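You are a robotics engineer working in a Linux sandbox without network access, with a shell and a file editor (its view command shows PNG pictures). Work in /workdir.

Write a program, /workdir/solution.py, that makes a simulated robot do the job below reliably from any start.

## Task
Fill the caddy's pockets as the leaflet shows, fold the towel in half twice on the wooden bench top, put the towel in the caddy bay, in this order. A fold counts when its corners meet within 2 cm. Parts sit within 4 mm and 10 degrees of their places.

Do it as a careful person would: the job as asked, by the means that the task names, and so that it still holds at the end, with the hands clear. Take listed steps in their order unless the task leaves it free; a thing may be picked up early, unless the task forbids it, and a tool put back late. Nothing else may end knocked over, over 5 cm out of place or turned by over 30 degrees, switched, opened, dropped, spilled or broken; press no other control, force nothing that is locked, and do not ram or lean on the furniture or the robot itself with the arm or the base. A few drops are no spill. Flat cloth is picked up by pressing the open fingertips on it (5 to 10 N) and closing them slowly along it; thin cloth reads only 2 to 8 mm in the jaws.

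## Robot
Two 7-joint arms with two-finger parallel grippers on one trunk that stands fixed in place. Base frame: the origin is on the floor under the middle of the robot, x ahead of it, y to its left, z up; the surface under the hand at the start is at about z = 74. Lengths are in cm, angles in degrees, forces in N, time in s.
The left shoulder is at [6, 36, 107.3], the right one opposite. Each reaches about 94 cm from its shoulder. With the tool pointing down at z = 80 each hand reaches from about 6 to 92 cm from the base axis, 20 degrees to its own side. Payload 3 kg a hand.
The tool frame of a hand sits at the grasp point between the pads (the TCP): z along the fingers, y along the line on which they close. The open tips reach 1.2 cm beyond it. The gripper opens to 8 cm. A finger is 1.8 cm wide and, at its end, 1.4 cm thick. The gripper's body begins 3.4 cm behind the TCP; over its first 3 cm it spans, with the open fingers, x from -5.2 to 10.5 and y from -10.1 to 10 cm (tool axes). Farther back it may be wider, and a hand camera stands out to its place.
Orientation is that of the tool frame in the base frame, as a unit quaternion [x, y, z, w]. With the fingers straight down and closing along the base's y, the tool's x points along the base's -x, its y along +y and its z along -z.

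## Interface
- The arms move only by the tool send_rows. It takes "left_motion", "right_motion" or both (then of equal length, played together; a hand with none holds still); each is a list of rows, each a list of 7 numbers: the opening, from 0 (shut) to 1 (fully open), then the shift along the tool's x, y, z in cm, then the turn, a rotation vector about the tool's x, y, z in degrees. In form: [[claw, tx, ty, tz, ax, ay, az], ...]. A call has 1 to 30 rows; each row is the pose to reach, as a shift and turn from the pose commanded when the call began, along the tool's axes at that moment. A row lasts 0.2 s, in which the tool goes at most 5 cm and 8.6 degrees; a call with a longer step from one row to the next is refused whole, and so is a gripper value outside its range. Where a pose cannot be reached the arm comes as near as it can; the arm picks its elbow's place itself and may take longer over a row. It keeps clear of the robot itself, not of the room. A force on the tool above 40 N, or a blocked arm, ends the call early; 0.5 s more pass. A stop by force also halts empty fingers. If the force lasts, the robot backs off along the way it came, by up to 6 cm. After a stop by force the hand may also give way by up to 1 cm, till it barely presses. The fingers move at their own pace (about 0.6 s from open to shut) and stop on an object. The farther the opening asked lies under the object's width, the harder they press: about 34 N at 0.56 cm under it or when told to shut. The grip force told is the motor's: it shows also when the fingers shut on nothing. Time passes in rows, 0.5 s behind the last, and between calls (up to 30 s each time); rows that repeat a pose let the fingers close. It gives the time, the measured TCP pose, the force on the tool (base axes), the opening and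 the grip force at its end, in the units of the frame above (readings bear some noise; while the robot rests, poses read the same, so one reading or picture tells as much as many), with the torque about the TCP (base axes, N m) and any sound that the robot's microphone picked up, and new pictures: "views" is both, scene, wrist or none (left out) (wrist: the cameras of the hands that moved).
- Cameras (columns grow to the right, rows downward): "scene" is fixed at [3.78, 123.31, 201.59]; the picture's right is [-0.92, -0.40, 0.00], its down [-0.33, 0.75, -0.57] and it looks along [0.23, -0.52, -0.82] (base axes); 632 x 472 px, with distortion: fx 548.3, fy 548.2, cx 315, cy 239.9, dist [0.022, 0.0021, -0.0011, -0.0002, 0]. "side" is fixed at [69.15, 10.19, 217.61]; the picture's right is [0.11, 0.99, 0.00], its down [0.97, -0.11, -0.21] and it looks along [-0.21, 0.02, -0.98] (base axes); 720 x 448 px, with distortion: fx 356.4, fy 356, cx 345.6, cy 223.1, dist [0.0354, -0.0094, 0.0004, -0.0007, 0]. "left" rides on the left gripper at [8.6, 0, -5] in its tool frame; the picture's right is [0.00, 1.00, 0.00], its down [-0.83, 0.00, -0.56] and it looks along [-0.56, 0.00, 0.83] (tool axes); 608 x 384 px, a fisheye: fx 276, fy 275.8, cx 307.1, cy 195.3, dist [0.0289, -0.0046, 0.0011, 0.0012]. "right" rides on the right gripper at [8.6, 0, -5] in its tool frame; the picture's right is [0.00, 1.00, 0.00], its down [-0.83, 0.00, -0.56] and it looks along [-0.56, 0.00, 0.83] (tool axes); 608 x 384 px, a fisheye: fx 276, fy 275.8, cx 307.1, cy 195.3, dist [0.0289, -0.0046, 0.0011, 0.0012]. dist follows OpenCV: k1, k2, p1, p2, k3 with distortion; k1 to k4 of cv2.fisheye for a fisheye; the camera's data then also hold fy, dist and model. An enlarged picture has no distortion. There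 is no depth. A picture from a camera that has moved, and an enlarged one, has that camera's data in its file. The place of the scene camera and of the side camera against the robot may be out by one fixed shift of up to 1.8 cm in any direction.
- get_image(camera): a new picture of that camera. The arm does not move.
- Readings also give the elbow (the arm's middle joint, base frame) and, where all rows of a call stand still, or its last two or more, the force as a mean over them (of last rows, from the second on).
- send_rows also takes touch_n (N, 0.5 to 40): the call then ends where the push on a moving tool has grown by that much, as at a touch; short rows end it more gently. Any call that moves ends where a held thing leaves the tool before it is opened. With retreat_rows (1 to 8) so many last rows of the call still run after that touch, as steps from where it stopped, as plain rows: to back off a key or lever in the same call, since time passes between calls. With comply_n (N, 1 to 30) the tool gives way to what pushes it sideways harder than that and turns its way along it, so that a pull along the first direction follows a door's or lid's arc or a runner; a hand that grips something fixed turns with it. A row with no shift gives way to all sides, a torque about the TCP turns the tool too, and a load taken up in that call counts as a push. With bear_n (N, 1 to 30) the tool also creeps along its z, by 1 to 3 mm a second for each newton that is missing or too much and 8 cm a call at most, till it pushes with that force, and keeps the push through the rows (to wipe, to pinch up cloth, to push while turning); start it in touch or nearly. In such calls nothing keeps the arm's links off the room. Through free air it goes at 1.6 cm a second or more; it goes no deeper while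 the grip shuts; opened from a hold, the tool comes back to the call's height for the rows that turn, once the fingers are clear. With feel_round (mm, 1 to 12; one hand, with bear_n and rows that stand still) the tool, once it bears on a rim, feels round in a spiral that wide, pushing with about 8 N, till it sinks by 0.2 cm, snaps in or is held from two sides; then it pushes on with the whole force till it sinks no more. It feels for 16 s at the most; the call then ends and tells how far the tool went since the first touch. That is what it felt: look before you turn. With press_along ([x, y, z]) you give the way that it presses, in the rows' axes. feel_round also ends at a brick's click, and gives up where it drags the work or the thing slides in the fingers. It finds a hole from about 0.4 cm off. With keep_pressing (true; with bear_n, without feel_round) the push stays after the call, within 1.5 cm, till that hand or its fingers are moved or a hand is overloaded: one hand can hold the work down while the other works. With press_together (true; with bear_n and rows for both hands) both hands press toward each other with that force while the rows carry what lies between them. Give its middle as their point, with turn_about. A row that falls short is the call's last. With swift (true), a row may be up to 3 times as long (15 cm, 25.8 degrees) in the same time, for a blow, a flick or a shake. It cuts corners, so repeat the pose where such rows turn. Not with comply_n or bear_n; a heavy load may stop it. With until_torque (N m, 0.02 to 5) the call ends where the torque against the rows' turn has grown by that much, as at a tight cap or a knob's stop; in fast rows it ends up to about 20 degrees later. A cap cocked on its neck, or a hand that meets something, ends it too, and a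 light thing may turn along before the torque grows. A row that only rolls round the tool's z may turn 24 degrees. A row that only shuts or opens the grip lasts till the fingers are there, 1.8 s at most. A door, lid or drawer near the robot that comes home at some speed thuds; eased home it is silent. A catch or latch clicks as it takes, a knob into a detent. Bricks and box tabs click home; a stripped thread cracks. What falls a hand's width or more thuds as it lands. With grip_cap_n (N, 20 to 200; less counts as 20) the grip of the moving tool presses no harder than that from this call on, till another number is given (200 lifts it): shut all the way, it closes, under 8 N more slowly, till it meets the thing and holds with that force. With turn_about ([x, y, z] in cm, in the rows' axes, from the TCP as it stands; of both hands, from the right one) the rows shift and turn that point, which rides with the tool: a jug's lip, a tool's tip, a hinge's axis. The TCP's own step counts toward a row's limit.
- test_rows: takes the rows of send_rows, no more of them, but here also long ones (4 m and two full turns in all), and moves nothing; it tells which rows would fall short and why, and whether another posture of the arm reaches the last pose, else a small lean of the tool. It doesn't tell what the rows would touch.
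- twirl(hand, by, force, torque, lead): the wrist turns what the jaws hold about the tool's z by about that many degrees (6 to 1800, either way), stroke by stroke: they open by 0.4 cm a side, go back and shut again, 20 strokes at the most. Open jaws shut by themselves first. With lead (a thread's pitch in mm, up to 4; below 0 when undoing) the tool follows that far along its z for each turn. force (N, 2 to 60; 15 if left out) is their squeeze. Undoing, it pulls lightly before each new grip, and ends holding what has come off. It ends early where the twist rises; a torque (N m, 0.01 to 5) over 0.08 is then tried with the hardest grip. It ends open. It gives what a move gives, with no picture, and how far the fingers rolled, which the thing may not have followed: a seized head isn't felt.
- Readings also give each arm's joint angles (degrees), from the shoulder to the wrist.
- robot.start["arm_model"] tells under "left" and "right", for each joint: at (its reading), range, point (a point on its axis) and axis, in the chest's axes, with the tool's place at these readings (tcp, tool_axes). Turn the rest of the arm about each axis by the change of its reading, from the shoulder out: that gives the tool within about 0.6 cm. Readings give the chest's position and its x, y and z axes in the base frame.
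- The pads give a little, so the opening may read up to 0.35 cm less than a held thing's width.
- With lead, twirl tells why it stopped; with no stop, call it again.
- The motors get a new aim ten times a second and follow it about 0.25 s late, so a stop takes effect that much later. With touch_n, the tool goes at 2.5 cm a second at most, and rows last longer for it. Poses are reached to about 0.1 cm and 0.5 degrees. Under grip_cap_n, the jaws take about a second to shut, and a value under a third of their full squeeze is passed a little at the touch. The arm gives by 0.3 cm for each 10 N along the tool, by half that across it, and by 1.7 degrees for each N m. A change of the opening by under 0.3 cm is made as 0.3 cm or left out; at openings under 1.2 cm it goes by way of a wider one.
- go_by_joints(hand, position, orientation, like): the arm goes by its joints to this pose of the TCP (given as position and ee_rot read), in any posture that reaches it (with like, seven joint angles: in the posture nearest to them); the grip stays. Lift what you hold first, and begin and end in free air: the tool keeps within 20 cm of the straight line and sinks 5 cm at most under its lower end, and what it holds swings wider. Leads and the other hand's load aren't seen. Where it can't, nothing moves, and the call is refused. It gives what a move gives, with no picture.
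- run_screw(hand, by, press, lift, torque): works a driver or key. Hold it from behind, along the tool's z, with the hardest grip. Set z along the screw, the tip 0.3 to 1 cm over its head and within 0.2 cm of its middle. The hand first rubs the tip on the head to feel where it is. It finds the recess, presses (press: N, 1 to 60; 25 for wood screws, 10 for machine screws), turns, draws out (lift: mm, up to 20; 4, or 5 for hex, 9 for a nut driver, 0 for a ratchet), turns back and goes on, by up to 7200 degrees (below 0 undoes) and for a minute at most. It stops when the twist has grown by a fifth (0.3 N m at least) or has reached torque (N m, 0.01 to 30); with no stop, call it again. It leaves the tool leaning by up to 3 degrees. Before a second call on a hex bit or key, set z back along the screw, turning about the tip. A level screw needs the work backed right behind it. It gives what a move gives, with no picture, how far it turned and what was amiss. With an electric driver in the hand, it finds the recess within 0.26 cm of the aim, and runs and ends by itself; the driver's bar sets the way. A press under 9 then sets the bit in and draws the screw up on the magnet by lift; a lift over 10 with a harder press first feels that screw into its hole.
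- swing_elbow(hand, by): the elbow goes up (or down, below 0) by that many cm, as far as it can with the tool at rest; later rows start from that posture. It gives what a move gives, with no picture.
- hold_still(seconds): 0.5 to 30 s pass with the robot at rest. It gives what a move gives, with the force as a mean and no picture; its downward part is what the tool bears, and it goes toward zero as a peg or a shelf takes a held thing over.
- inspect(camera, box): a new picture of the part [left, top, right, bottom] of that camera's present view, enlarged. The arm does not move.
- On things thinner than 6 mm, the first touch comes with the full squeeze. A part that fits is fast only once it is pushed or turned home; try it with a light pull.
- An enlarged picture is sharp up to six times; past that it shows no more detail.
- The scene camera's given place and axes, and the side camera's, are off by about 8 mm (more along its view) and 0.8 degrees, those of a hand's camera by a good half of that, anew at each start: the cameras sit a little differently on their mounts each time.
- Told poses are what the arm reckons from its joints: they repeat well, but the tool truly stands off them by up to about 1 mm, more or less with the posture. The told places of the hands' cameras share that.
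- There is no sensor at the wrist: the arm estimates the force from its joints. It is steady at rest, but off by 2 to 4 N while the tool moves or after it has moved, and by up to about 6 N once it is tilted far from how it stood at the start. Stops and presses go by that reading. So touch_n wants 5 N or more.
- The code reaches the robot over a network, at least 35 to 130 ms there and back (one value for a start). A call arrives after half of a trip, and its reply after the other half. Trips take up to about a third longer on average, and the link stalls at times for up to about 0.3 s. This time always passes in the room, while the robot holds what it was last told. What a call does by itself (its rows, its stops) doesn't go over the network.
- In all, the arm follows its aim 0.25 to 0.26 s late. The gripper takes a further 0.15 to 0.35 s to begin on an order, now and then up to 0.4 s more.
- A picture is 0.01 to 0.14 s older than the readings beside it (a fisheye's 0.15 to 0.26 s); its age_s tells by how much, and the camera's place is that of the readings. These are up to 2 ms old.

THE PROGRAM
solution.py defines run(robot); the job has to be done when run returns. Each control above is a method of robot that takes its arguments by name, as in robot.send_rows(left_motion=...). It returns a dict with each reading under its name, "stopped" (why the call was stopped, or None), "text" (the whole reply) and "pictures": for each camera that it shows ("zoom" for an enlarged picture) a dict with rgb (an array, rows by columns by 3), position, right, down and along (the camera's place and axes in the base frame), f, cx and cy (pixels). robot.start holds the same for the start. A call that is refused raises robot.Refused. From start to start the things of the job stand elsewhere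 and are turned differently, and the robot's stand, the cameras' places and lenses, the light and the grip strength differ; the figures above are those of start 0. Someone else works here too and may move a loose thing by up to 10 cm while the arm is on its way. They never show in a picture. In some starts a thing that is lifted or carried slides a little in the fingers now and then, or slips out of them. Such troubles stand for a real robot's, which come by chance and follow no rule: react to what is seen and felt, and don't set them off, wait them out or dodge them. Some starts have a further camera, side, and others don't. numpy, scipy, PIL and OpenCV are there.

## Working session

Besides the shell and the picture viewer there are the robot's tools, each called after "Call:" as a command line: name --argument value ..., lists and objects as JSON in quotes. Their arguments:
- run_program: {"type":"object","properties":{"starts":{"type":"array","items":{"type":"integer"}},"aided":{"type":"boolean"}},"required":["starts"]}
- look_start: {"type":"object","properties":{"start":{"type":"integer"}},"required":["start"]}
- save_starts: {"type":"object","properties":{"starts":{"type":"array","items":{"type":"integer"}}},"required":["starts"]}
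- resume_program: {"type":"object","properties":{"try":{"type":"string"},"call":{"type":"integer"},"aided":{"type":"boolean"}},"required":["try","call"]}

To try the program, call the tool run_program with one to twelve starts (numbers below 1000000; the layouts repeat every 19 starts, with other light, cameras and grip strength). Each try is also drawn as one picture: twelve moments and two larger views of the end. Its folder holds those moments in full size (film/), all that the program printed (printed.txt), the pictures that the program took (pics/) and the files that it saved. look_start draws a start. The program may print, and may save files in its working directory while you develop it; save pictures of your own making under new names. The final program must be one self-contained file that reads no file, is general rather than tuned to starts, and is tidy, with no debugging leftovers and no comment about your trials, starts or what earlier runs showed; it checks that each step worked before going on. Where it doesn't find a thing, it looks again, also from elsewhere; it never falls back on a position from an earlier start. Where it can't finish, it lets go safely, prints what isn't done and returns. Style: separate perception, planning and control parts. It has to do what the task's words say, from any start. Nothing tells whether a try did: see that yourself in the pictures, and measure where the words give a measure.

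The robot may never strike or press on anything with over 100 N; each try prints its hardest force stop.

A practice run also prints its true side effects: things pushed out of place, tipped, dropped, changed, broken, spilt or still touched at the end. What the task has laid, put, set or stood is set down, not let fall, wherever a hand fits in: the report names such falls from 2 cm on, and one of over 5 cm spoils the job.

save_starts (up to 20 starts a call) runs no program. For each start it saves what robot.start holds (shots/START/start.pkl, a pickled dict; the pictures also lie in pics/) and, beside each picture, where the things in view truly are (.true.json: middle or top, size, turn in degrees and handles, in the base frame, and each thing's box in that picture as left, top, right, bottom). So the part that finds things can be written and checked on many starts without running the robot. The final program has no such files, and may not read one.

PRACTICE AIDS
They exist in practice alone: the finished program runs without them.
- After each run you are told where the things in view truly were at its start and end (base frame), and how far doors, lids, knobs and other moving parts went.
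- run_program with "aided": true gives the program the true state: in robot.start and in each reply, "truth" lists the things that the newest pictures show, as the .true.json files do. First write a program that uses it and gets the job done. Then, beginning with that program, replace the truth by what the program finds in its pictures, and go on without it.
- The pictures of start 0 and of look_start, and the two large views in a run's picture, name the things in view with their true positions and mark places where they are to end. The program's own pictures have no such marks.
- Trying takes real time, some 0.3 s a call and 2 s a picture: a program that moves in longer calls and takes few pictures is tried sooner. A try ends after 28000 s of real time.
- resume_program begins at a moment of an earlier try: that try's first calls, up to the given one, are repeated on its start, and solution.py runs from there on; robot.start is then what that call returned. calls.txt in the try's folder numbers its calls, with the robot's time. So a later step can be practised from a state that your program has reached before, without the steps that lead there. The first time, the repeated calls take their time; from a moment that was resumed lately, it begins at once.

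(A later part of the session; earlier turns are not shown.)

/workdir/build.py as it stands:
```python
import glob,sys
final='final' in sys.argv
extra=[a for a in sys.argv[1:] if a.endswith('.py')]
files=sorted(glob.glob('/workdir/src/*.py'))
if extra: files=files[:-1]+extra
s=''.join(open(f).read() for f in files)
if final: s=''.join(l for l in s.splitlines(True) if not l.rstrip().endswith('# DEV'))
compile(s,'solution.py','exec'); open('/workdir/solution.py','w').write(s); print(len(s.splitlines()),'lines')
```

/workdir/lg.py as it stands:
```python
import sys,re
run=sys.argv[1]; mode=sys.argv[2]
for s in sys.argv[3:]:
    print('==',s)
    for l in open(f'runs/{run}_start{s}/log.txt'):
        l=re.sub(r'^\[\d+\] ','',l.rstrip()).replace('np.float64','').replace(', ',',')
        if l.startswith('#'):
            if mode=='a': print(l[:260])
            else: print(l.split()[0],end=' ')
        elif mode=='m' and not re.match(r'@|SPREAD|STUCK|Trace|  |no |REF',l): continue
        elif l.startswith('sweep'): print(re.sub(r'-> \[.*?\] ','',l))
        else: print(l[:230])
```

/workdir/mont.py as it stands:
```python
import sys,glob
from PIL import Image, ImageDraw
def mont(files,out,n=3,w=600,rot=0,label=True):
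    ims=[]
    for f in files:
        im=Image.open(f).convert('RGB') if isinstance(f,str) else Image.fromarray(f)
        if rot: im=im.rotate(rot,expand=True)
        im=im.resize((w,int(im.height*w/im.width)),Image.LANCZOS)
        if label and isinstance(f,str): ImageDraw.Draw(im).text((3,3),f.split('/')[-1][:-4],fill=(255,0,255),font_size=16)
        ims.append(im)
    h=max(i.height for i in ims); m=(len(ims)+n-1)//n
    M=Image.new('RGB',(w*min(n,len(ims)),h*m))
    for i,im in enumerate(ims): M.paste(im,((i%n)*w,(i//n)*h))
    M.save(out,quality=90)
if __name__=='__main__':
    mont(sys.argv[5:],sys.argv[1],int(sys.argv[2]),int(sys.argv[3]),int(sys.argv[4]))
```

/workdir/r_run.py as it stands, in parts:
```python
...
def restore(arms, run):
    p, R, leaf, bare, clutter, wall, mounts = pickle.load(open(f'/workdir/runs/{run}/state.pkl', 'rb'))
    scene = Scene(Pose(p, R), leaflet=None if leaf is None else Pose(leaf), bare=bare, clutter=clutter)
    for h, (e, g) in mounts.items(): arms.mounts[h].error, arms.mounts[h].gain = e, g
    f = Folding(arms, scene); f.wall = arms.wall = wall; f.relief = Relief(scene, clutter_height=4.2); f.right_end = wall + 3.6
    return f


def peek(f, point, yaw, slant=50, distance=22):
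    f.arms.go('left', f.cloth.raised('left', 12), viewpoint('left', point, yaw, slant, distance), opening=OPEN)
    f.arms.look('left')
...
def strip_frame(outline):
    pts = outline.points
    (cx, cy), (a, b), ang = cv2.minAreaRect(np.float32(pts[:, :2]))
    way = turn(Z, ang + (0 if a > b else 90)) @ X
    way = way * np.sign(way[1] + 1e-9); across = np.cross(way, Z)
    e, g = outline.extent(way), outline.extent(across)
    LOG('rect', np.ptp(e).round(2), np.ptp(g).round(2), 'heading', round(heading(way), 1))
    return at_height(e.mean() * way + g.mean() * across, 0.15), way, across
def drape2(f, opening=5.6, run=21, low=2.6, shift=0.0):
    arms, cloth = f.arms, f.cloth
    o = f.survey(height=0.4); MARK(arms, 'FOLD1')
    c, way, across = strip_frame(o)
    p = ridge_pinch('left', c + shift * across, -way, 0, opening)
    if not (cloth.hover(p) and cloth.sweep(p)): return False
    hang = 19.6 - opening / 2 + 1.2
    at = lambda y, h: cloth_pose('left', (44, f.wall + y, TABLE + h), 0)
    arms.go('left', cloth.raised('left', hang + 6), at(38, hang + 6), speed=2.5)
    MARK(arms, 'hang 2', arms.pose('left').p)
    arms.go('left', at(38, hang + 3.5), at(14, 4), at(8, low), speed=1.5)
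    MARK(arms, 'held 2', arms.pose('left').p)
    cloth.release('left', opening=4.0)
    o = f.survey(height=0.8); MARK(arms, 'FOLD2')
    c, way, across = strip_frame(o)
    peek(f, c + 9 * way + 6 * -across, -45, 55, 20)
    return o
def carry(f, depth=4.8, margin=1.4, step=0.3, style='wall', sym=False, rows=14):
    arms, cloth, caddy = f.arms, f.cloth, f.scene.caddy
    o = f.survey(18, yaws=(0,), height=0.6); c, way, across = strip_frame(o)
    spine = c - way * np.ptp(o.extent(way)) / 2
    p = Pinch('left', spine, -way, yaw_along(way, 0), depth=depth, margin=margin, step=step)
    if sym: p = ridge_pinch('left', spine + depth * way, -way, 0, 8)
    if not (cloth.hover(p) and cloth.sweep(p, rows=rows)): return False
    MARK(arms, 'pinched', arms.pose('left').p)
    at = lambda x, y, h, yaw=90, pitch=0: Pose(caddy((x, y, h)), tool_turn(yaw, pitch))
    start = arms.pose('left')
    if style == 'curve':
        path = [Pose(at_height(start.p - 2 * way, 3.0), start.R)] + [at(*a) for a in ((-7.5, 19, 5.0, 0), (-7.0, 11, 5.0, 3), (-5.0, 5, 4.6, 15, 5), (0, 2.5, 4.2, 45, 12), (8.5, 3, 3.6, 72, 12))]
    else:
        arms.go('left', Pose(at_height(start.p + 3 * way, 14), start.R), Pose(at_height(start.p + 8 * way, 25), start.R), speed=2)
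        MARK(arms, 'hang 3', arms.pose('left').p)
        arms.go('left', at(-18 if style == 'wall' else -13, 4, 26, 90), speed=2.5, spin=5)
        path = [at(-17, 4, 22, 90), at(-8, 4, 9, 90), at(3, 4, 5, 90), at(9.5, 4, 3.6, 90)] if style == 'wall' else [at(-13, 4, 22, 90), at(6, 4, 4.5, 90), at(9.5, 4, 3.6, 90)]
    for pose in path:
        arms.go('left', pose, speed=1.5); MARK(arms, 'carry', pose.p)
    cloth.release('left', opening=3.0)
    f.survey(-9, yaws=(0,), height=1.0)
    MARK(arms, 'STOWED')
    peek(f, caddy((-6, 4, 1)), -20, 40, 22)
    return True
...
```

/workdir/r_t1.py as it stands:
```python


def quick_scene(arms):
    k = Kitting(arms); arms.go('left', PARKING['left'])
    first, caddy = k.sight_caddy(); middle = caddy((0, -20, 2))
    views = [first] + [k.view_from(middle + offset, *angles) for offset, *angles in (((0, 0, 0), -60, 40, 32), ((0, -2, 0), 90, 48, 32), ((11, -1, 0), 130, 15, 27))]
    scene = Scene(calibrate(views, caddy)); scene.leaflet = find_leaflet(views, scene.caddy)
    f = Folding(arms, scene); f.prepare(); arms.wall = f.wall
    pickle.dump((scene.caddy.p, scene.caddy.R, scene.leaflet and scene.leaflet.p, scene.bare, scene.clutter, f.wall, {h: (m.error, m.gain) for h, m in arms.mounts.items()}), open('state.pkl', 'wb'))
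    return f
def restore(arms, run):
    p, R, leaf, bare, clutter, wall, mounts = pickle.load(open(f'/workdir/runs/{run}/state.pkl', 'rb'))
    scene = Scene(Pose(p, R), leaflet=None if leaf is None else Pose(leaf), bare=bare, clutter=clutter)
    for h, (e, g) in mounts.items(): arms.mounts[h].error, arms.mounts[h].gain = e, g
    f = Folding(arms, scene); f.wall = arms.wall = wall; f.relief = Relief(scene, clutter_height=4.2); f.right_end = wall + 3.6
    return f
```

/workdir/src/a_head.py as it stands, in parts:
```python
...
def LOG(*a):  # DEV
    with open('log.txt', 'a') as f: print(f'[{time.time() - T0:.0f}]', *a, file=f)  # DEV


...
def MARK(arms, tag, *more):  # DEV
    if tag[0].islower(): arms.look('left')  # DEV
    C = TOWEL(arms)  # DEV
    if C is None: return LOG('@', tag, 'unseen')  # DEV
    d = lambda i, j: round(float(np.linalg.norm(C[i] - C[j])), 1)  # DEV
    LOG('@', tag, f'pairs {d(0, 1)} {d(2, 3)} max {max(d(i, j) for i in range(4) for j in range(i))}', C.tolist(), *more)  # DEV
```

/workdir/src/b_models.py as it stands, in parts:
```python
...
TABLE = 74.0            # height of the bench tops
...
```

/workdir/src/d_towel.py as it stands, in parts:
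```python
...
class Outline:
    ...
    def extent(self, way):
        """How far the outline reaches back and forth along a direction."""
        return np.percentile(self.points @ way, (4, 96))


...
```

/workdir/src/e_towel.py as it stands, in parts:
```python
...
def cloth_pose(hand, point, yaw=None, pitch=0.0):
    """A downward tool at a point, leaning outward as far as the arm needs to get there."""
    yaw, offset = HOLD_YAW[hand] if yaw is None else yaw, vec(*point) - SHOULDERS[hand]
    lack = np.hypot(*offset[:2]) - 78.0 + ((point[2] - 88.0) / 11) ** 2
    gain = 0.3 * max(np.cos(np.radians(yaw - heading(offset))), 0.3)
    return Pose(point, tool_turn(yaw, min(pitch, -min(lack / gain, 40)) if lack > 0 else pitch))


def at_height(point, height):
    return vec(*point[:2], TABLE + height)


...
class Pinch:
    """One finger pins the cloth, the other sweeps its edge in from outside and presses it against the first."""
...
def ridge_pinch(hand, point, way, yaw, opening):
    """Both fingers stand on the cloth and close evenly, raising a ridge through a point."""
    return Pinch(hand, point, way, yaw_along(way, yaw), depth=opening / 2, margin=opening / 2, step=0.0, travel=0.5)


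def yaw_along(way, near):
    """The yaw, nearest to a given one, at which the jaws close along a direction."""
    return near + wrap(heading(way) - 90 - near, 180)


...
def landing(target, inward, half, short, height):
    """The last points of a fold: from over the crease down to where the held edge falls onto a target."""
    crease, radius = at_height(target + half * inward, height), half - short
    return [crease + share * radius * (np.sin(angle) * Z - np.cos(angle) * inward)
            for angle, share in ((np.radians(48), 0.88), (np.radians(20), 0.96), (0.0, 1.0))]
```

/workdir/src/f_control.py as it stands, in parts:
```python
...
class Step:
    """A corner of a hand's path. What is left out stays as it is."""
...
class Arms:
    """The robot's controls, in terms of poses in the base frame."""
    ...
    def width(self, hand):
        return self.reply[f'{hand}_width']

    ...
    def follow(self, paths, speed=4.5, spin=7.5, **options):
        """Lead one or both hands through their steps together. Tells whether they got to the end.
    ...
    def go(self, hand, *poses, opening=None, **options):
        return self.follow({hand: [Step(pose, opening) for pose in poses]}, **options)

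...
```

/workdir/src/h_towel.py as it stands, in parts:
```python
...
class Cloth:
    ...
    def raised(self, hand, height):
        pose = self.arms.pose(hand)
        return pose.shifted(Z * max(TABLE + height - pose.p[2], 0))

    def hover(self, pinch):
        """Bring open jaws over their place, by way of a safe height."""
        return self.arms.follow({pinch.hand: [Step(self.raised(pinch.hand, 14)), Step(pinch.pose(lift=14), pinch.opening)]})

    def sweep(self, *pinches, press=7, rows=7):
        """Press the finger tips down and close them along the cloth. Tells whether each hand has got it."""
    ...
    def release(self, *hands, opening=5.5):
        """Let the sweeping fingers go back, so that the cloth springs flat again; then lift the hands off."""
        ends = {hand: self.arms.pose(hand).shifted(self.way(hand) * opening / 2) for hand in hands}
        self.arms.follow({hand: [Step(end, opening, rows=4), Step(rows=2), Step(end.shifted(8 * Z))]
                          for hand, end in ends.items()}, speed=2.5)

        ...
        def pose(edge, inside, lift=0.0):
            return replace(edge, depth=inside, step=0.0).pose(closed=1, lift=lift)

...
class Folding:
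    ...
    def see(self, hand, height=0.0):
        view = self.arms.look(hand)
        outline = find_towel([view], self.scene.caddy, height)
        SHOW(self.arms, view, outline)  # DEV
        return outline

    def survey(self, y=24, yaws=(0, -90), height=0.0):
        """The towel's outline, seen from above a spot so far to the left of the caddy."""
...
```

View /workdir/v/m.png

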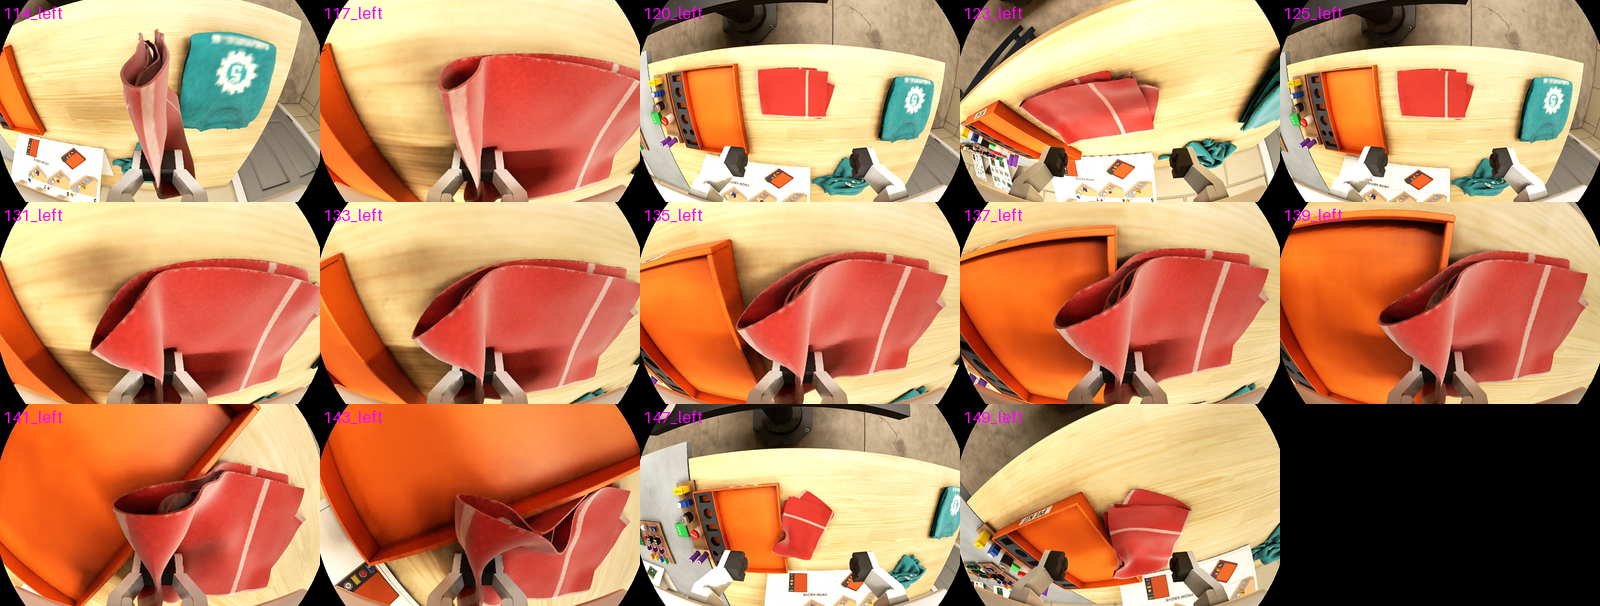

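```bash
cd /workdir
cat >> r_d1.py <<'E'
def normal2(f, sign=1, depth=4.8, short=4.4, low=2.4, rows=12, pull=6, opening=7):
    """sign 1: the left end goes onto the right one."""
    arms, cloth = f.arms, f.cloth
    o = f.survey(yaws=(0,), height=0.2); MARK(arms, 'FOLD1')
    c, way, across = strip_frame(o); way = way * sign; half = np.ptp(o.extent(way)) / 2 + 0.1
    p = Pinch('left', c + half * way, way, yaw_along(way, 0), depth=depth, margin=0.7, step=0.15)
    if not (cloth.hover(p) and cloth.sweep(p, rows=rows)): return False
    at = lambda s, h: cloth_pose('left', at_height(c + s * way, h), p.yaw)
    arms.go('left', at(half - 4.8, 7), at(half - 4.8 + pull, 7), speed=2)
    crease = pull + 1.2
    arms.go('left', *[at(crease + 14.5 * np.cos(a), 1.4 + 14.5 * np.sin(a)) for a in np.radians((40, 65, 90))], speed=2)
    o = f.see('left', 0.1); MARK(arms, 'top')
    ends = sorted(o.corners, key=lambda k: k.tip @ way)[:2]
    target = np.mean([k.tip for k in ends], 0); LOG('target', target, ends)
    arms.go('left', *[cloth_pose('left', q, p.yaw) for q in landing(target, way, 19.6, short, low)], speed=1.5)
    MARK(arms, 'held 2', arms.pose('left').p)
    cloth.sweeper['left'] *= -1
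    cloth.release('left', opening=opening)
    o = f.survey(18, yaws=(0,), height=0.4); MARK(arms, 'FOLD2')
    c, way, across = strip_frame(o)
    peek(f, c - 5 * way * sign, 20 * sign, 55, 22)
    return o
E
cat > r_x.py <<'E'
def run(robot):
    arms = Arms(robot); f = restore(arms, '038_start0'); cloth = f.cloth
    try:
        normal2(f)
    except Exception: LOG(__import__('traceback').format_exc())
E
cat r_t1.py r_d1.py r_x.py > r_run.py; python build.py r_run.py
```

```text
2320 lines
```

Call:
resume_program --try "041_start0" --call 77 --aided true

```text
start 0: the program ran to its end; ended at 187 s after 17 calls; force stops 0; side effects: none; picture: runs/044_start0/film.png
truly, at the start (base frame, cm): spare servo middle [42.7, -13.2, 77.2], turned -90.0 degrees; grease pot middle [53.1, -10.1, 77.6], turned -118.0 degrees; fuse case middle [38.1, -13.2, 77.3], turned -90.0 degrees; spare motor middle [47.7, -13.2, 78.5], turned -90.0 degrees; purple cell middle [62.9, -11.0, 78.6], turned -90.0 degrees; purple cell middle [62.9, -15.4, 78.6], turned -90.0 degrees; battery pack middle [54.4, -23.1, 75.0], turned -175.0 degrees; towel middle [50.5, 39.5, 76.1], its own corners [[55.9, 37.6, 74.1], [53.2, 50.4, 75.6], [51.2, 48.2, 74.1], [39.9, 30.4, 74.1]], 25% lying open; wooden bench top top [67.5, 37.0, 74.0], turned 90.0 degrees; caddy bay top [50.5, 13.0, 74.6], turned -90.0 degrees; processor module middle [57.1, -52.8, 76.4], turned -90.0 degrees; cube relay middle [62.7, -57.3, 76.9], turned -90.0 degrees; cube relay middle [62.7, -51.1, 76.9], turned -90.0 degrees; module board middle [65.5, -57.3, 75.0], turned -90.0 degrees; driver module middle [68.3, -57.3, 76.6], turned -90.0 degrees; driver module middle [68.3, -51.3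, 76.6], turned -90.0 degrees
truly, at the end (base frame, cm): spare servo middle [42.7, -13.2, 77.2], turned -90.0 degrees; grease pot middle [53.1, -10.1, 77.6], turned -118.0 degrees; fuse case middle [38.1, -13.2, 77.3], turned -90.0 degrees; spare motor middle [47.7, -13.2, 78.5], turned -90.0 degrees; purple cell middle [62.9, -11.0, 78.6], turned -90.0 degrees; purple cell middle [62.9, -15.4, 78.6], turned -90.0 degrees; battery pack middle [54.4, -23.1, 75.0], turned -175.0 degrees; towel middle [45.9, 41.3, 74.7], its own corners [[40.9, 31.3, 74.1], [38.6, 31.9, 74.2], [40.7, 31.0, 75.2], [47.3, 43.1, 74.8]], 26% lying open; wooden bench top top [67.5, 37.0, 74.0], turned 90.0 degrees; caddy bay top [50.5, 13.0, 74.6], turned -90.0 degrees; spares board middle [50.5, -13.2, 75.2], turned -90.0 degrees; pit caddy middle [50.5, 9.0, 75.5], turned -90.0 degrees; pit kit leaflet middle [80.0, 23.4, 87.3], turned -94.0 degrees; processor module middle [57.1, -52.8, 76.4], turned -90.0 degrees
```

```bash
cd /workdir; python lg.py 044 b 0 ; python mont.py v/m.png 3 530 0 $(ls runs/044_start0/pics/*.png | tail -6)
```

```text
== 0
#0 @ FOLD1 pairs 2.3 0.9 max 40.2 [[40.4,24.8,74.1],[38.2,25.3,74.2],[38.1,64.9,74.6],[38.1,64.2,74.1]]
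rect 39.03 13.76 heading 90.3
sweep left [44.51 64.7 ] yaw 0 w0.34
#1 @ top pairs 2.3 11.9 max 28.0 [[40.9,31.4,74.1],[38.7,31.9,74.2],[39.1,54.0,90.6],[47.4,54.4,82.1]]
target [45.85 32.09 74.15] [(52.9,31.8 a86 s11/14),(38.9,32.4 a104 s19/5)]
@ held 2 pairs 2.3 10.5 max 13.9 [[40.9,31.4,74.1],[38.7,31.9,74.2],[39.9,35.6,76.9],[46.7,43.3,74.7]] [45.87 36.5  76.41]
#2 @ FOLD2 pairs 2.4 13.8 max 14.2 [[40.9,31.3,74.1],[38.6,31.9,74.2],[40.7,31.0,75.2],[47.3,43.1,74.8]]
rect 19.43 14.77 heading 91.6
```

View /workdir/v/m.png

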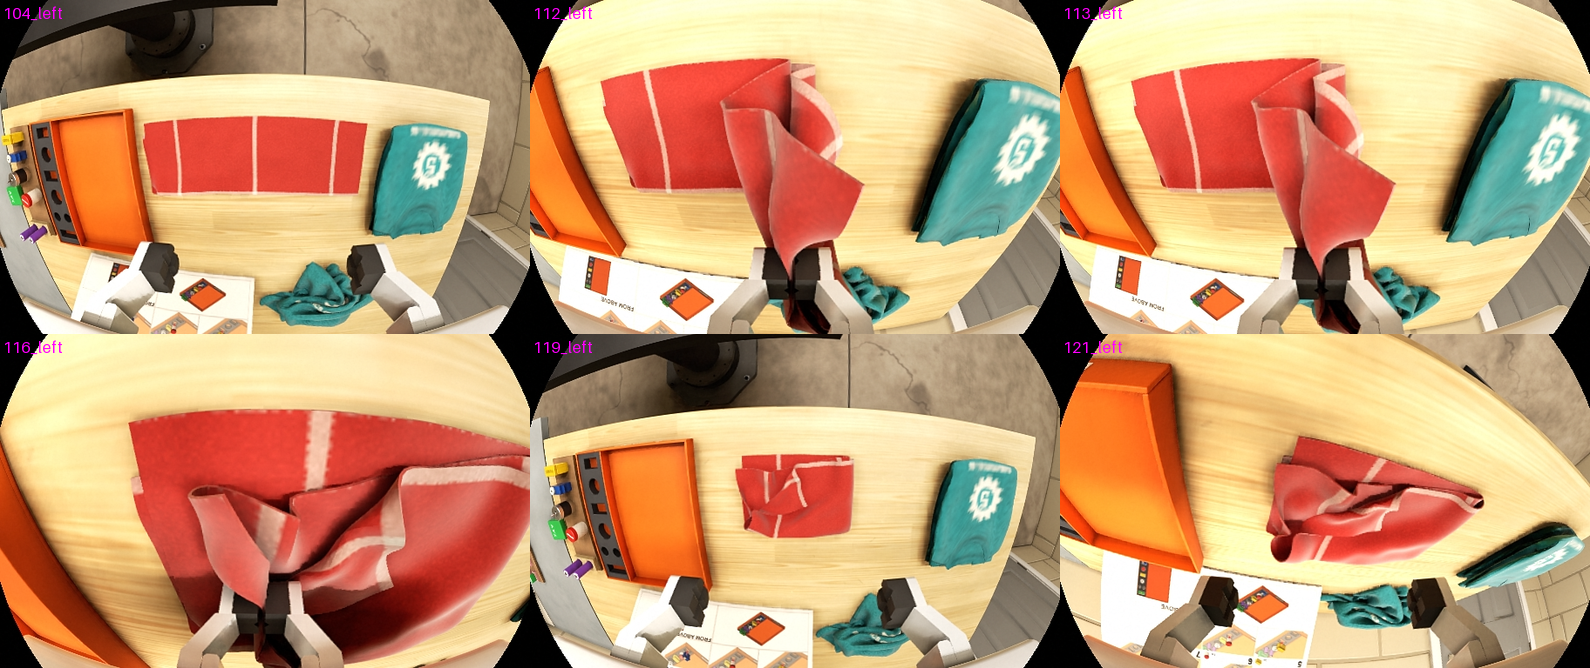

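```bash
cd /workdir && python - <<'E'
s=open('r_d1.py').read()
a=s.index("def drape2("); b=s.index("def carry(")
s=s[:a]+'''def drape2(f, opening=5.6, shift=0.0, rows=14, press=7, low=2.2, pitch=0):
    arms, cloth = f.arms, f.cloth
    o = f.survey(yaws=(0,), height=0.15); MARK(arms, 'FOLD1')
    c, way, across = strip_frame(o)
    p = ridge_pinch('left', c + shift * across, -way, 0, opening)
    if not (cloth.hover(p) and cloth.sweep(p, rows=rows, press=press)): return False
    at = lambda y, h, pitch=0: cloth_pose('left', (44 + shift, f.wall + y, TABLE + h), 0, pitch)
    arms.go('left', cloth.raised('left', 8), speed=1.5); MARK(arms, 'lift 2', arms.width('left'))
    arms.go('left', cloth.raised('left', 16), at(32, 25, pitch), at(44, 24, pitch), speed=2)
    MARK(arms, 'hang 2', arms.pose('left').p, arms.width('left'))
    arms.go('left', at(42, 21, pitch), at(26, 16, pitch), at(13, 5), at(8, low), speed=2)
    cloth.release('left', opening=5.0)
    o = f.survey(18, yaws=(0,), height=0.4); MARK(arms, 'FOLD2')
    c, way, across = strip_frame(o)
    return o
def variant():
    n = int(open('/workdir/variant.txt').read()); open('/workdir/variant.txt', 'w').write(str(n + 1)); return n
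'''+s[b:]
open('r_d1.py','w').write(s)
E
echo 0 > variant.txt
cat > r_x.py <<'E'
def run(robot):
    arms = Arms(robot); f = restore(arms, '038_start0'); cloth = f.cloth
    try:
        v = [dict(opening=5.6, shift=3.5), dict(opening=8, shift=3.5), dict(opening=6.0, shift=0, rows=20)][variant()]; LOG(v)
        drape2(f, **v)
    except Exception: LOG(__import__('traceback').format_exc())
E
cat r_t1.py r_d1.py r_x.py > r_run.py; python build.py r_run.py
```

```text
2321 lines
```

Call:
resume_program --try "041_start0" --call 77 --aided true

```text
start 0: the program ran to its end; ended at 192 s after 14 calls; force stops 0; side effects: none; picture: runs/045_start0/film.png
truly, at the start (base frame, cm): spare servo middle [42.7, -13.2, 77.2], turned -90.0 degrees; grease pot middle [53.1, -10.1, 77.6], turned -118.0 degrees; fuse case middle [38.1, -13.2, 77.3], turned -90.0 degrees; spare motor middle [47.7, -13.2, 78.5], turned -90.0 degrees; purple cell middle [62.9, -11.0, 78.6], turned -90.0 degrees; purple cell middle [62.9, -15.4, 78.6], turned -90.0 degrees; battery pack middle [54.4, -23.1, 75.0], turned -175.0 degrees; towel middle [50.5, 39.5, 76.1], its own corners [[55.9, 37.6, 74.1], [53.2, 50.4, 75.6], [51.2, 48.2, 74.1], [39.9, 30.4, 74.1]], 25% lying open; wooden bench top top [67.5, 37.0, 74.0], turned 90.0 degrees; caddy bay top [50.5, 13.0, 74.6], turned -90.0 degrees; processor module middle [57.1, -52.8, 76.4], turned -90.0 degrees; cube relay middle [62.7, -57.3, 76.9], turned -90.0 degrees; cube relay middle [62.7, -51.1, 76.9], turned -90.0 degrees; module board middle [65.5, -57.3, 75.0], turned -90.0 degrees; driver module middle [68.3, -57.3, 76.6], turned -90.0 degrees; driver module middle [68.3, -51.3, 76.6], turned -90.0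 degrees
truly, at the end (base frame, cm): spare servo middle [42.7, -13.2, 77.2], turned -90.0 degrees; grease pot middle [53.1, -10.1, 77.6], turned -118.0 degrees; fuse case middle [38.1, -13.2, 77.3], turned -90.0 degrees; spare motor middle [47.7, -13.2, 78.5], turned -90.0 degrees; purple cell middle [62.9, -11.0, 78.6], turned -90.0 degrees; purple cell middle [62.9, -15.4, 78.6], turned -90.0 degrees; battery pack middle [54.4, -23.1, 75.0], turned -175.0 degrees; towel middle [46.9, 41.4, 74.9], its own corners [[48.0, 53.1, 74.9], [39.2, 49.5, 74.1], [39.7, 50.6, 75.1], [48.9, 50.7, 74.2]], 29% lying open; wooden bench top top [67.5, 37.0, 74.0], turned 90.0 degrees; caddy bay top [50.5, 13.0, 74.6], turned -90.0 degrees; spares board middle [50.5, -13.2, 75.2], turned -90.0 degrees; pit caddy middle [50.5, 9.0, 75.5], turned -90.0 degrees; processor module middle [57.1, -52.8, 76.4], turned -90.0 degrees
```

Call:
resume_program --try "041_start0" --call 77 --aided true

```text
start 0: the program ran to its end; ended at 196 s after 14 calls; force stops 0; side effects: none; picture: runs/046_start0/film.png
truly, at the start (base frame, cm): spare servo middle [42.7, -13.2, 77.2], turned -90.0 degrees; grease pot middle [53.1, -10.1, 77.6], turned -118.0 degrees; fuse case middle [38.1, -13.2, 77.3], turned -90.0 degrees; spare motor middle [47.7, -13.2, 78.5], turned -90.0 degrees; purple cell middle [62.9, -11.0, 78.6], turned -90.0 degrees; purple cell middle [62.9, -15.4, 78.6], turned -90.0 degrees; battery pack middle [54.4, -23.1, 75.0], turned -175.0 degrees; towel middle [50.5, 39.5, 76.1], its own corners [[55.9, 37.6, 74.1], [53.2, 50.4, 75.6], [51.2, 48.2, 74.1], [39.9, 30.4, 74.1]], 25% lying open; wooden bench top top [67.5, 37.0, 74.0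], turned 90.0 degrees; caddy bay top [50.5, 13.0, 74.6], turned -90.0 degrees; processor module middle [57.1, -52.8, 76.4], turned -90.0 degrees; cube relay middle [62.7, -57.3, 76.9], turned -90.0 degrees; cube relay middle [62.7, -51.1, 76.9], turned -90.0 degrees; module board middle [65.5, -57.3, 75.0], turned -90.0 degrees; driver module middle [68.3, -57.3, 76.6], turned -90.0 degrees; driver module middle [68.3, -51.3, 76.6], turned -90.0 degrees
truly, at the end (base frame, cm): spare servo middle [42.7, -13.2, 77.2], turned -90.0 degrees; grease pot middle [53.1, -10.1, 77.6], turned -118.0 degrees; fuse case middle [38.1, -13.2, 77.3], turned -90.0 degrees; spare motor middle [47.7, -13.2, 78.5], turned -90.0 degrees; purple cell middle [62.9, -11.0, 78.6], turned -90.0 degrees; purple cell middle [62.9, -15.4, 78.6], turned -90.0 degrees; battery pack middle [54.4, -23.1, 75.0], turned -175.0 degrees; towel middle [45.3, 38.7, 74.8], its own corners [[45.3, 50.6, 74.9], [38.8, 45.9, 74.1], [38.9, 48.5, 74.8], [39.4, 48.1, 74.1]], 27% lying open; wooden bench top top [67.5, 37.0, 74.0], turned 90.0 degrees; caddy bay top [50.5, 13.0, 74.6], turned -90.0 degrees; spares board middle [50.5, -13.2, 75.2], turned -90.0 degrees; pit caddy middle [50.5, 9.0, 75.5], turned -90.0 degrees; processor module middle [57.1, -52.8, 76.4], turned -90.0 degrees
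```

Call:
resume_program --try "041_start0" --call 77 --aided true

```text
start 0: the program ran to its end; ended at 193 s after 14 calls; force stops 0; side effects: none; picture: runs/047_start0/film.png
truly, at the start (base frame, cm): spare servo middle [42.7, -13.2, 77.2], turned -90.0 degrees; grease pot middle [53.1, -10.1, 77.6], turned -118.0 degrees; fuse case middle [38.1, -13.2, 77.3], turned -90.0 degrees; spare motor middle [47.7, -13.2, 78.5], turned -90.0 degrees; purple cell middle [62.9, -11.0, 78.6], turned -90.0 degrees; purple cell middle [62.9, -15.4, 78.6], turned -90.0 degrees; battery pack middle [54.4, -23.1, 75.0], turned -175.0 degrees; towel middle [50.5, 39.5, 76.1], its own corners [[55.9, 37.6, 74.1], [53.2, 50.4, 75.6], [51.2, 48.2, 74.1], [39.9, 30.4, 74.1]], 25% lying open; wooden bench top top [67.5, 37.0, 74.0], turned 90.0 degrees; caddy bay top [50.5, 13.0, 74.6], turned -90.0 degrees; processor module middle [57.1, -52.8, 76.4], turned -90.0 degrees; cube relay middle [62.7, -57.3, 76.9], turned -90.0 degrees; cube relay middle [62.7, -51.1, 76.9], turned -90.0 degrees; module board middle [65.5, -57.3, 75.0], turned -90.0 degrees; driver module middle [68.3, -57.3, 76.6], turned -90.0 degrees; driver module middle [68.3, -51.3, 76.6], turned -90.0 degrees
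truly, at the end (base frame, cm): spare servo middle [42.7, -13.2, 77.2], turned -90.0 degrees; grease pot middle [53.1, -10.1, 77.6], turned -118.0 degrees; fuse case middle [38.1, -13.2, 77.3], turned -90.0 degrees; spare motor middle [47.7, -13.2, 78.5], turned -90.0 degrees; purple cell middle [62.9, -11.0, 78.6], turned -90.0 degrees; purple cell middle [62.9, -15.4, 78.6], turned -90.0 degrees; battery pack middle [54.4, -23.1, 75.0], turned -175.0 degrees; towel middle [45.5, 39.0, 74.7], its own corners [[44.4, 49.3, 74.1], [40.7, 48.0, 74.1], [38.1, 49.4, 74.3], [45.6, 50.9, 74.1]], 30% lying open; wooden bench top top [67.5, 37.0, 74.0], turned 90.0 degrees; caddy bay top [50.5, 13.0, 74.6], turned -90.0 degrees; spares board middle [50.5, -13.2, 75.2], turned -90.0 degrees; pit caddy middle [50.5, 9.0, 75.5], turned -90.0 degrees; processor module middle [57.1, -52.8, 76.4], turned -90.0 degrees
```

```bash
cd /workdir; for r in 045 046 047; do python lg.py $r b 0 | grep -v "FOLD1\|^=="; done ; python mont.py v/m.png 3 530 0 $(for r in 045 046 047; do ls runs/${r}_start0/pics/*.png | tail -3; done)
```

```text
{'opening': 5.6,'shift': 3.5}
rect 39.18 13.76 heading 90.2
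sweep left [48.14 45.03] yaw 0 w0.22
@ lift 2 pairs 2.5 0.5 max 34.7 [[41.5,27.3,74.1],[39.3,28.4,74.2],[39.6,61.9,74.6],[39.7,61.8,74.1]] 0.22
@ hang 2 pairs 7.6 6.4 max 8.1 [[47.2,65.7,74.6],[40.2,65.2,77.5],[39.8,67.0,77.7],[45.9,65.7,76.1]] [47.59 67.41 98.06] 0.22
#1 @ FOLD2 pairs 9.5 9.2 max 9.8 [[48.0,53.1,74.9],[39.2,49.5,74.1],[39.7,50.6,75.1],[48.9,50.7,74.2]]
rect 21.66 15.86 heading 81.3
{'opening': 8,'shift': 3.5}
rect 39.18 13.76 heading 90.2
sweep left [48.14 45.03] yaw 0 w0.36
@ lift 2 pairs 2.8 0.9 max 31.1 [[41.5,28.7,74.1],[39.2,30.2,74.3],[39.3,59.7,74.6],[39.3,58.9,74.1]] 0.36
@ hang 2 pairs 5.3 2.7 max 6.1 [[45.4,66.2,76.4],[41.3,64.0,79.0],[40.0,67.3,79.1],[42.4,66.0,79.4]] [47.54 67.25 98.06] 0.36
#1 @ FOLD2 pairs 8.1 0.9 max 8.1 [[45.3,50.6,74.9],[38.8,45.9,74.1],[38.9,48.5,74.8],[39.4,48.1,74.1]]
rect 20.82 14.76 heading 78.1
{'opening': 6.0,'shift': 0,'rows': 20}
rect 39.18 13.76 heading 90.2
sweep left [44.65 45.01] yaw 0 w0.32
@ lift 2 pairs 2.5 0.8 max 32.3 [[42.5,29.1,74.1],[40.2,30.0,74.2],[38.9,61.2,74.6],[38.9,60.6,74.1]] 0.31
@ hang 2 pairs 3.4 5.4 max 5.4 [[44.9,66.9,77.7],[42.2,65.1,78.6],[39.7,68.0,77.9],[44.9,66.9,77.0]] [44.04 67.46 97.87] 0.31
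#1 @ FOLD2 pairs 3.9 7.7 max 7.7 [[44.4,49.3,74.1],[40.7,48.0,74.1],[38.1,49.4,74.3],[45.6,50.9,74.1]]
rect 20.8 16.39 heading 81.5
```

View /workdir/v/m.png

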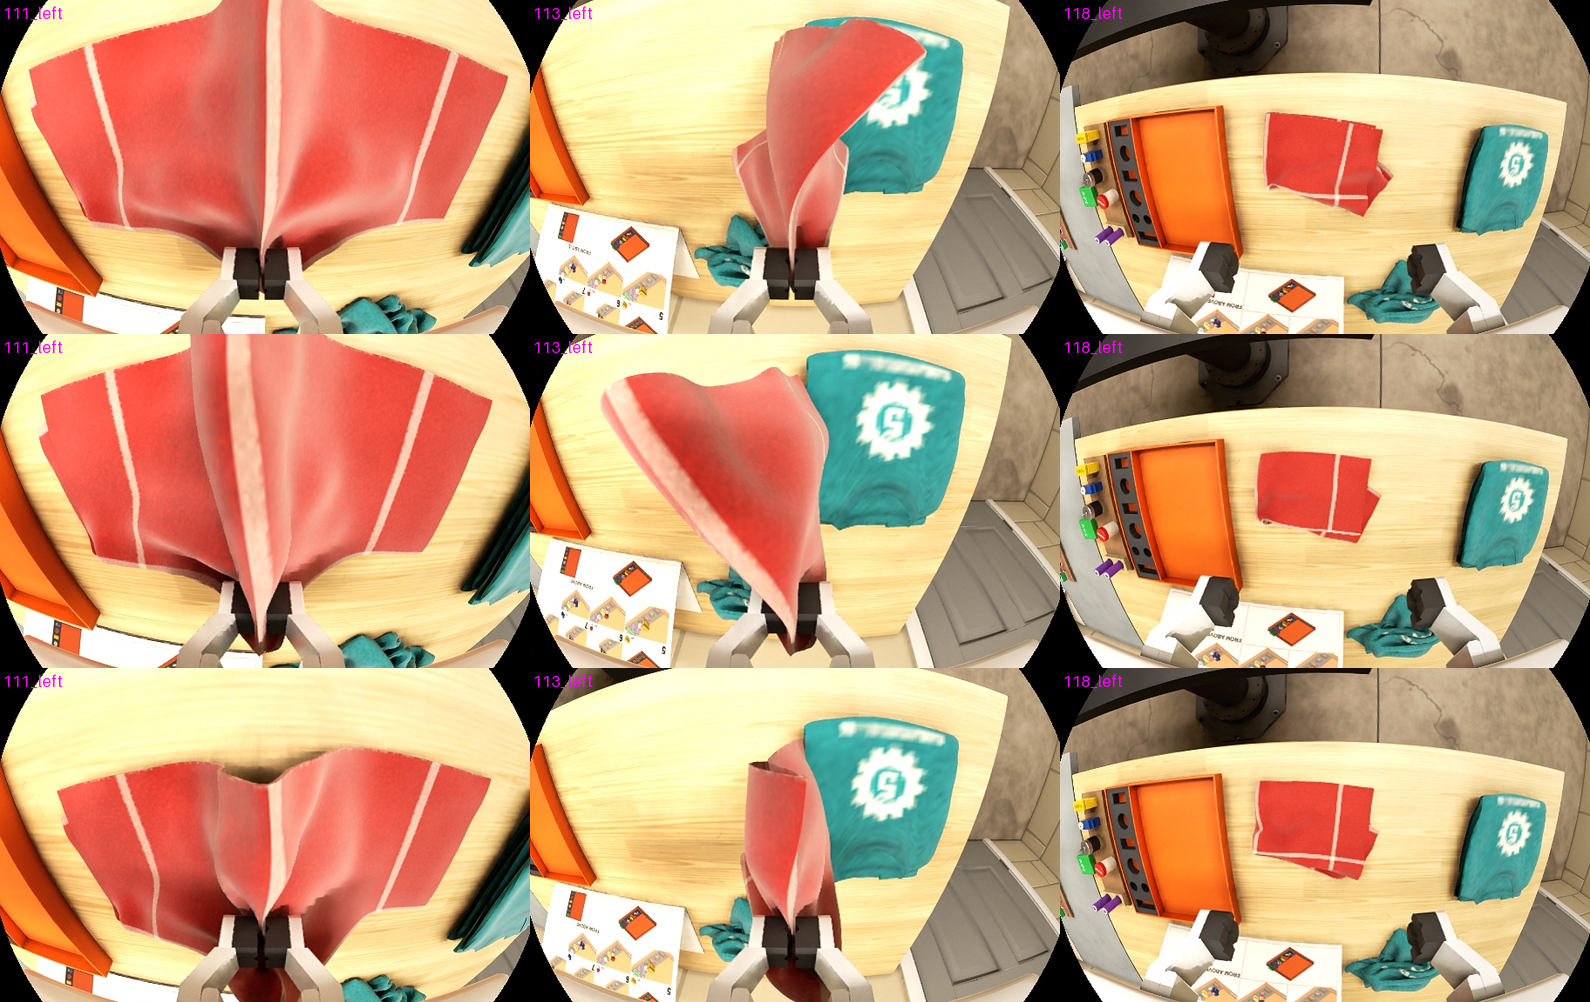

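```bash
cd /workdir && python - <<'E'
s=open('r_d1.py').read()
s=s.replace("def drape2(f, opening=5.6, shift=0.0, rows=14, press=7, low=2.2, pitch=0):","def drape2(f, opening=5.6, shift=0.0, rows=10, press=7, low=2.2, pitch=0, up=4.5, down=2.2, wide=4.5, deep=0.3):")
s=s.replace("""    at = lambda y, h, pitch=0: cloth_pose('left', (44 + shift,""","""    arms.go('left', p.pose(1, up), p.pose(1, down), speed=1.0)
    q = ridge_pinch('left', c, -way, 0, wide)
    arms.follow({'left': [Step(opening=wide, rows=2), Step(rows=2), Step(q.pose(1, down)), Step(q.pose(1, deep))]}, speed=1.5)
    MARK(arms, 'open')
    arms.follow({'left': [Step(opening=0.0, rows=5), Step()]}); shift = 0
    at = lambda y, h, pitch=0: cloth_pose('left', (44 + shift,""")
open('r_d1.py','w').write(s)
E
echo 0 > variant.txt
sed -i 's/v = \[.*\]\[variant/v = [dict(shift=4), dict(shift=4, up=6, wide=6)][variant/' r_x.py
cat r_t1.py r_d1.py r_x.py > r_run.py; python build.py r_run.py
```

```text
2326 lines
```

Call:
resume_program --try "041_start0" --call 77 --aided true

```text
start 0: the program ran to its end; ended at 200 s after 18 calls; force stops 0; side effects: none; picture: runs/048_start0/film.png
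truly, at the start (base frame, cm): spare servo middle [42.7, -13.2, 77.2], turned -90.0 degrees; grease pot middle [53.1, -10.1, 77.6], turned -118.0 degrees; fuse case middle [38.1, -13.2, 77.3], turned -90.0 degrees; spare motor middle [47.7, -13.2, 78.5], turned -90.0 degrees; purple cell middle [62.9, -11.0, 78.6], turned -90.0 degrees; purple cell middle [62.9, -15.4, 78.6], turned -90.0 degrees; battery pack middle [54.4, -23.1, 75.0], turned -175.0 degrees; towel middle [50.5, 39.5, 76.1], its own corners [[55.9, 37.6, 74.1], [53.2, 50.4, 75.6], [51.2, 48.2, 74.1], [39.9, 30.4, 74.1]], 25% lying open; wooden bench top top [67.5, 37.0, 74.0], turned 90.0 degrees; caddy bay top [50.5, 13.0, 74.6], turned -90.0 degrees; processor module middle [57.1, -52.8, 76.4], turned -90.0 degrees; cube relay middle [62.7, -57.3, 76.9], turned -90.0 degrees; cube relay middle [62.7, -51.1, 76.9], turned -90.0 degrees; module board middle [65.5, -57.3, 75.0], turned -90.0 degrees; driver module middle [68.3, -57.3, 76.6], turned -90.0 degrees; driver module middle [68.3, -51.3, 76.6], turned -90.0 degrees
truly, at the end (base frame, cm): spare servo middle [42.7, -13.2, 77.2], turned -90.0 degrees; grease pot middle [53.1, -10.1, 77.6], turned -118.0 degrees; fuse case middle [38.1, -13.2, 77.3], turned -90.0 degrees; spare motor middle [47.7, -13.2, 78.5], turned -90.0 degrees; purple cell middle [62.9, -11.0, 78.6], turned -90.0 degrees; purple cell middle [62.9, -15.4, 78.6], turned -90.0 degrees; battery pack middle [54.4, -23.1, 75.0], turned -175.0 degrees; towel middle [44.4, 37.9, 74.6], its own corners [[40.3, 48.0, 74.3], [37.2, 45.4, 74.1], [37.8, 47.3, 74.8], [39.7, 49.0, 74.1]], 27% lying open; wooden bench top top [67.5, 37.0, 74.0], turned 90.0 degrees; caddy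 bay top [50.5, 13.0, 74.6], turned -90.0 degrees; spares board middle [50.5, -13.2, 75.2], turned -90.0 degrees; pit caddy middle [50.5, 9.0, 75.5], turned -90.0 degrees; processor module middle [57.1, -52.8, 76.4], turned -90.0 degrees
```

Call:
resume_program --try "041_start0" --call 77 --aided true

```text
start 0: the program ran to its end; ended at 203 s after 18 calls; force stops 0; side effects: none; picture: runs/049_start0/film.png
truly, at the start (base frame, cm): spare servo middle [42.7, -13.2, 77.2], turned -90.0 degrees; grease pot middle [53.1, -10.1, 77.6], turned -118.0 degrees; fuse case middle [38.1, -13.2, 77.3], turned -90.0 degrees; spare motor middle [47.7, -13.2, 78.5], turned -90.0 degrees; purple cell middle [62.9, -11.0, 78.6], turned -90.0 degrees; purple cell middle [62.9, -15.4, 78.6], turned -90.0 degrees; battery pack middle [54.4, -23.1, 75.0], turned -175.0 degrees; towel middle [50.5, 39.5, 76.1], its own corners [[55.9, 37.6, 74.1], [53.2, 50.4, 75.6], [51.2, 48.2, 74.1], [39.9, 30.4, 74.1]], 25% lying open; wooden bench top top [67.5, 37.0, 74.0], turned 90.0 degrees; caddy bay top [50.5, 13.0, 74.6], turned -90.0 degrees; processor module middle [57.1, -52.8, 76.4], turned -90.0 degrees; cube relay middle [62.7, -57.3, 76.9], turned -90.0 degrees; cube relay middle [62.7, -51.1, 76.9], turned -90.0 degrees; module board middle [65.5, -57.3, 75.0], turned -90.0 degrees; driver module middle [68.3, -57.3, 76.6], turned -90.0 degrees; driver module middle [68.3, -51.3, 76.6], turned -90.0 degrees
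truly, at the end (base frame, cm): spare servo middle [42.7, -13.2, 77.2], turned -90.0 degrees; grease pot middle [53.1, -10.1, 77.6], turned -118.0 degrees; fuse case middle [38.1, -13.2, 77.3], turned -90.0 degrees; spare motor middle [47.7, -13.2, 78.5], turned -90.0 degrees; purple cell middle [62.9, -11.0, 78.6], turned -90.0 degrees; purple cell middle [62.9, -15.4, 78.6], turned -90.0 degrees; battery pack middle [54.4, -23.1, 75.0], turned -175.0 degrees; towel middle [45.5, 36.3, 75.0], its own corners [[42.8, 48.2, 74.7], [40.5, 44.6, 74.1], [41.4, 46.3, 74.7], [43.7, 44.2, 74.5]], 26% lying open; wooden bench top top [67.5, 37.0, 74.0], turned 90.0 degrees; caddy bay top [50.5, 13.0, 74.6], turned -90.0 degrees; spares board middle [50.5, -13.2, 75.2], turned -90.0 degrees; pit caddy middle [50.5, 9.0, 75.5], turned -90.0 degrees; processor module middle [57.1, -52.8, 76.4], turned -90.0 degrees
```

```bash
cd /workdir; for r in 048 049; do python lg.py $r b 0 | grep -v "FOLD1\|^=="; done ; python mont.py v/m.png 4 400 0 $(for r in 048 049; do ls runs/${r}_start0/pics/*.png | tail -4; done)
```

```text
{'shift': 4}
rect 39.18 13.77 heading 90.1
sweep left [48.66 45.02] yaw 0 w0.21
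@ open pairs 2.5 0.6 max 37.1 [[41.5,26.1,74.1],[39.3,27.2,74.3],[39.7,63.2,74.6],[39.6,62.9,74.1]]
@ lift 2 pairs 2.7 0.9 max 29.7 [[40.6,29.9,74.1],[38.4,31.5,74.2],[39.1,59.0,74.7],[39.5,59.6,74.1]] 0.31
@ hang 2 pairs 3.6 3.2 max 4.0 [[41.1,66.6,78.1],[38.7,64.8,80.0],[38.9,68.8,79.7],[40.4,66.6,77.9]] [43.95 67.37 97.99] 0.31
#1 @ FOLD2 pairs 4.1 2.6 max 4.4 [[40.3,48.0,74.3],[37.2,45.4,74.1],[37.8,47.3,74.8],[39.7,49.0,74.1]]
rect 20.61 13.74 heading 91.0
{'shift': 4,'up': 6,'wide': 6}
rect 39.18 13.76 heading 90.2
sweep left [48.64 45.03] yaw 0 w0.22
@ open pairs 2.3 0.7 max 35.6 [[41.7,26.9,74.1],[39.5,27.7,74.2],[39.7,62.4,74.7],[39.7,62.1,74.1]]
@ lift 2 pairs 4.0 0.7 max 27.9 [[41.7,29.7,74.1],[39.0,32.6,74.3],[40.0,57.5,74.8],[40.0,57.5,74.1]] 0.36
@ hang 2 pairs 4.4 3.3 max 5.2 [[41.5,66.6,78.4],[39.2,64.5,81.5],[39.7,69.7,81.4],[42.5,68.0,80.8]] [44.12 67.34 98.07] 0.36
#1 @ FOLD2 pairs 4.3 3.1 max 4.3 [[42.8,48.2,74.7],[40.5,44.6,74.1],[41.4,46.3,74.7],[43.7,44.2,74.5]]
rect 20.36 13.32 heading 81.5
```

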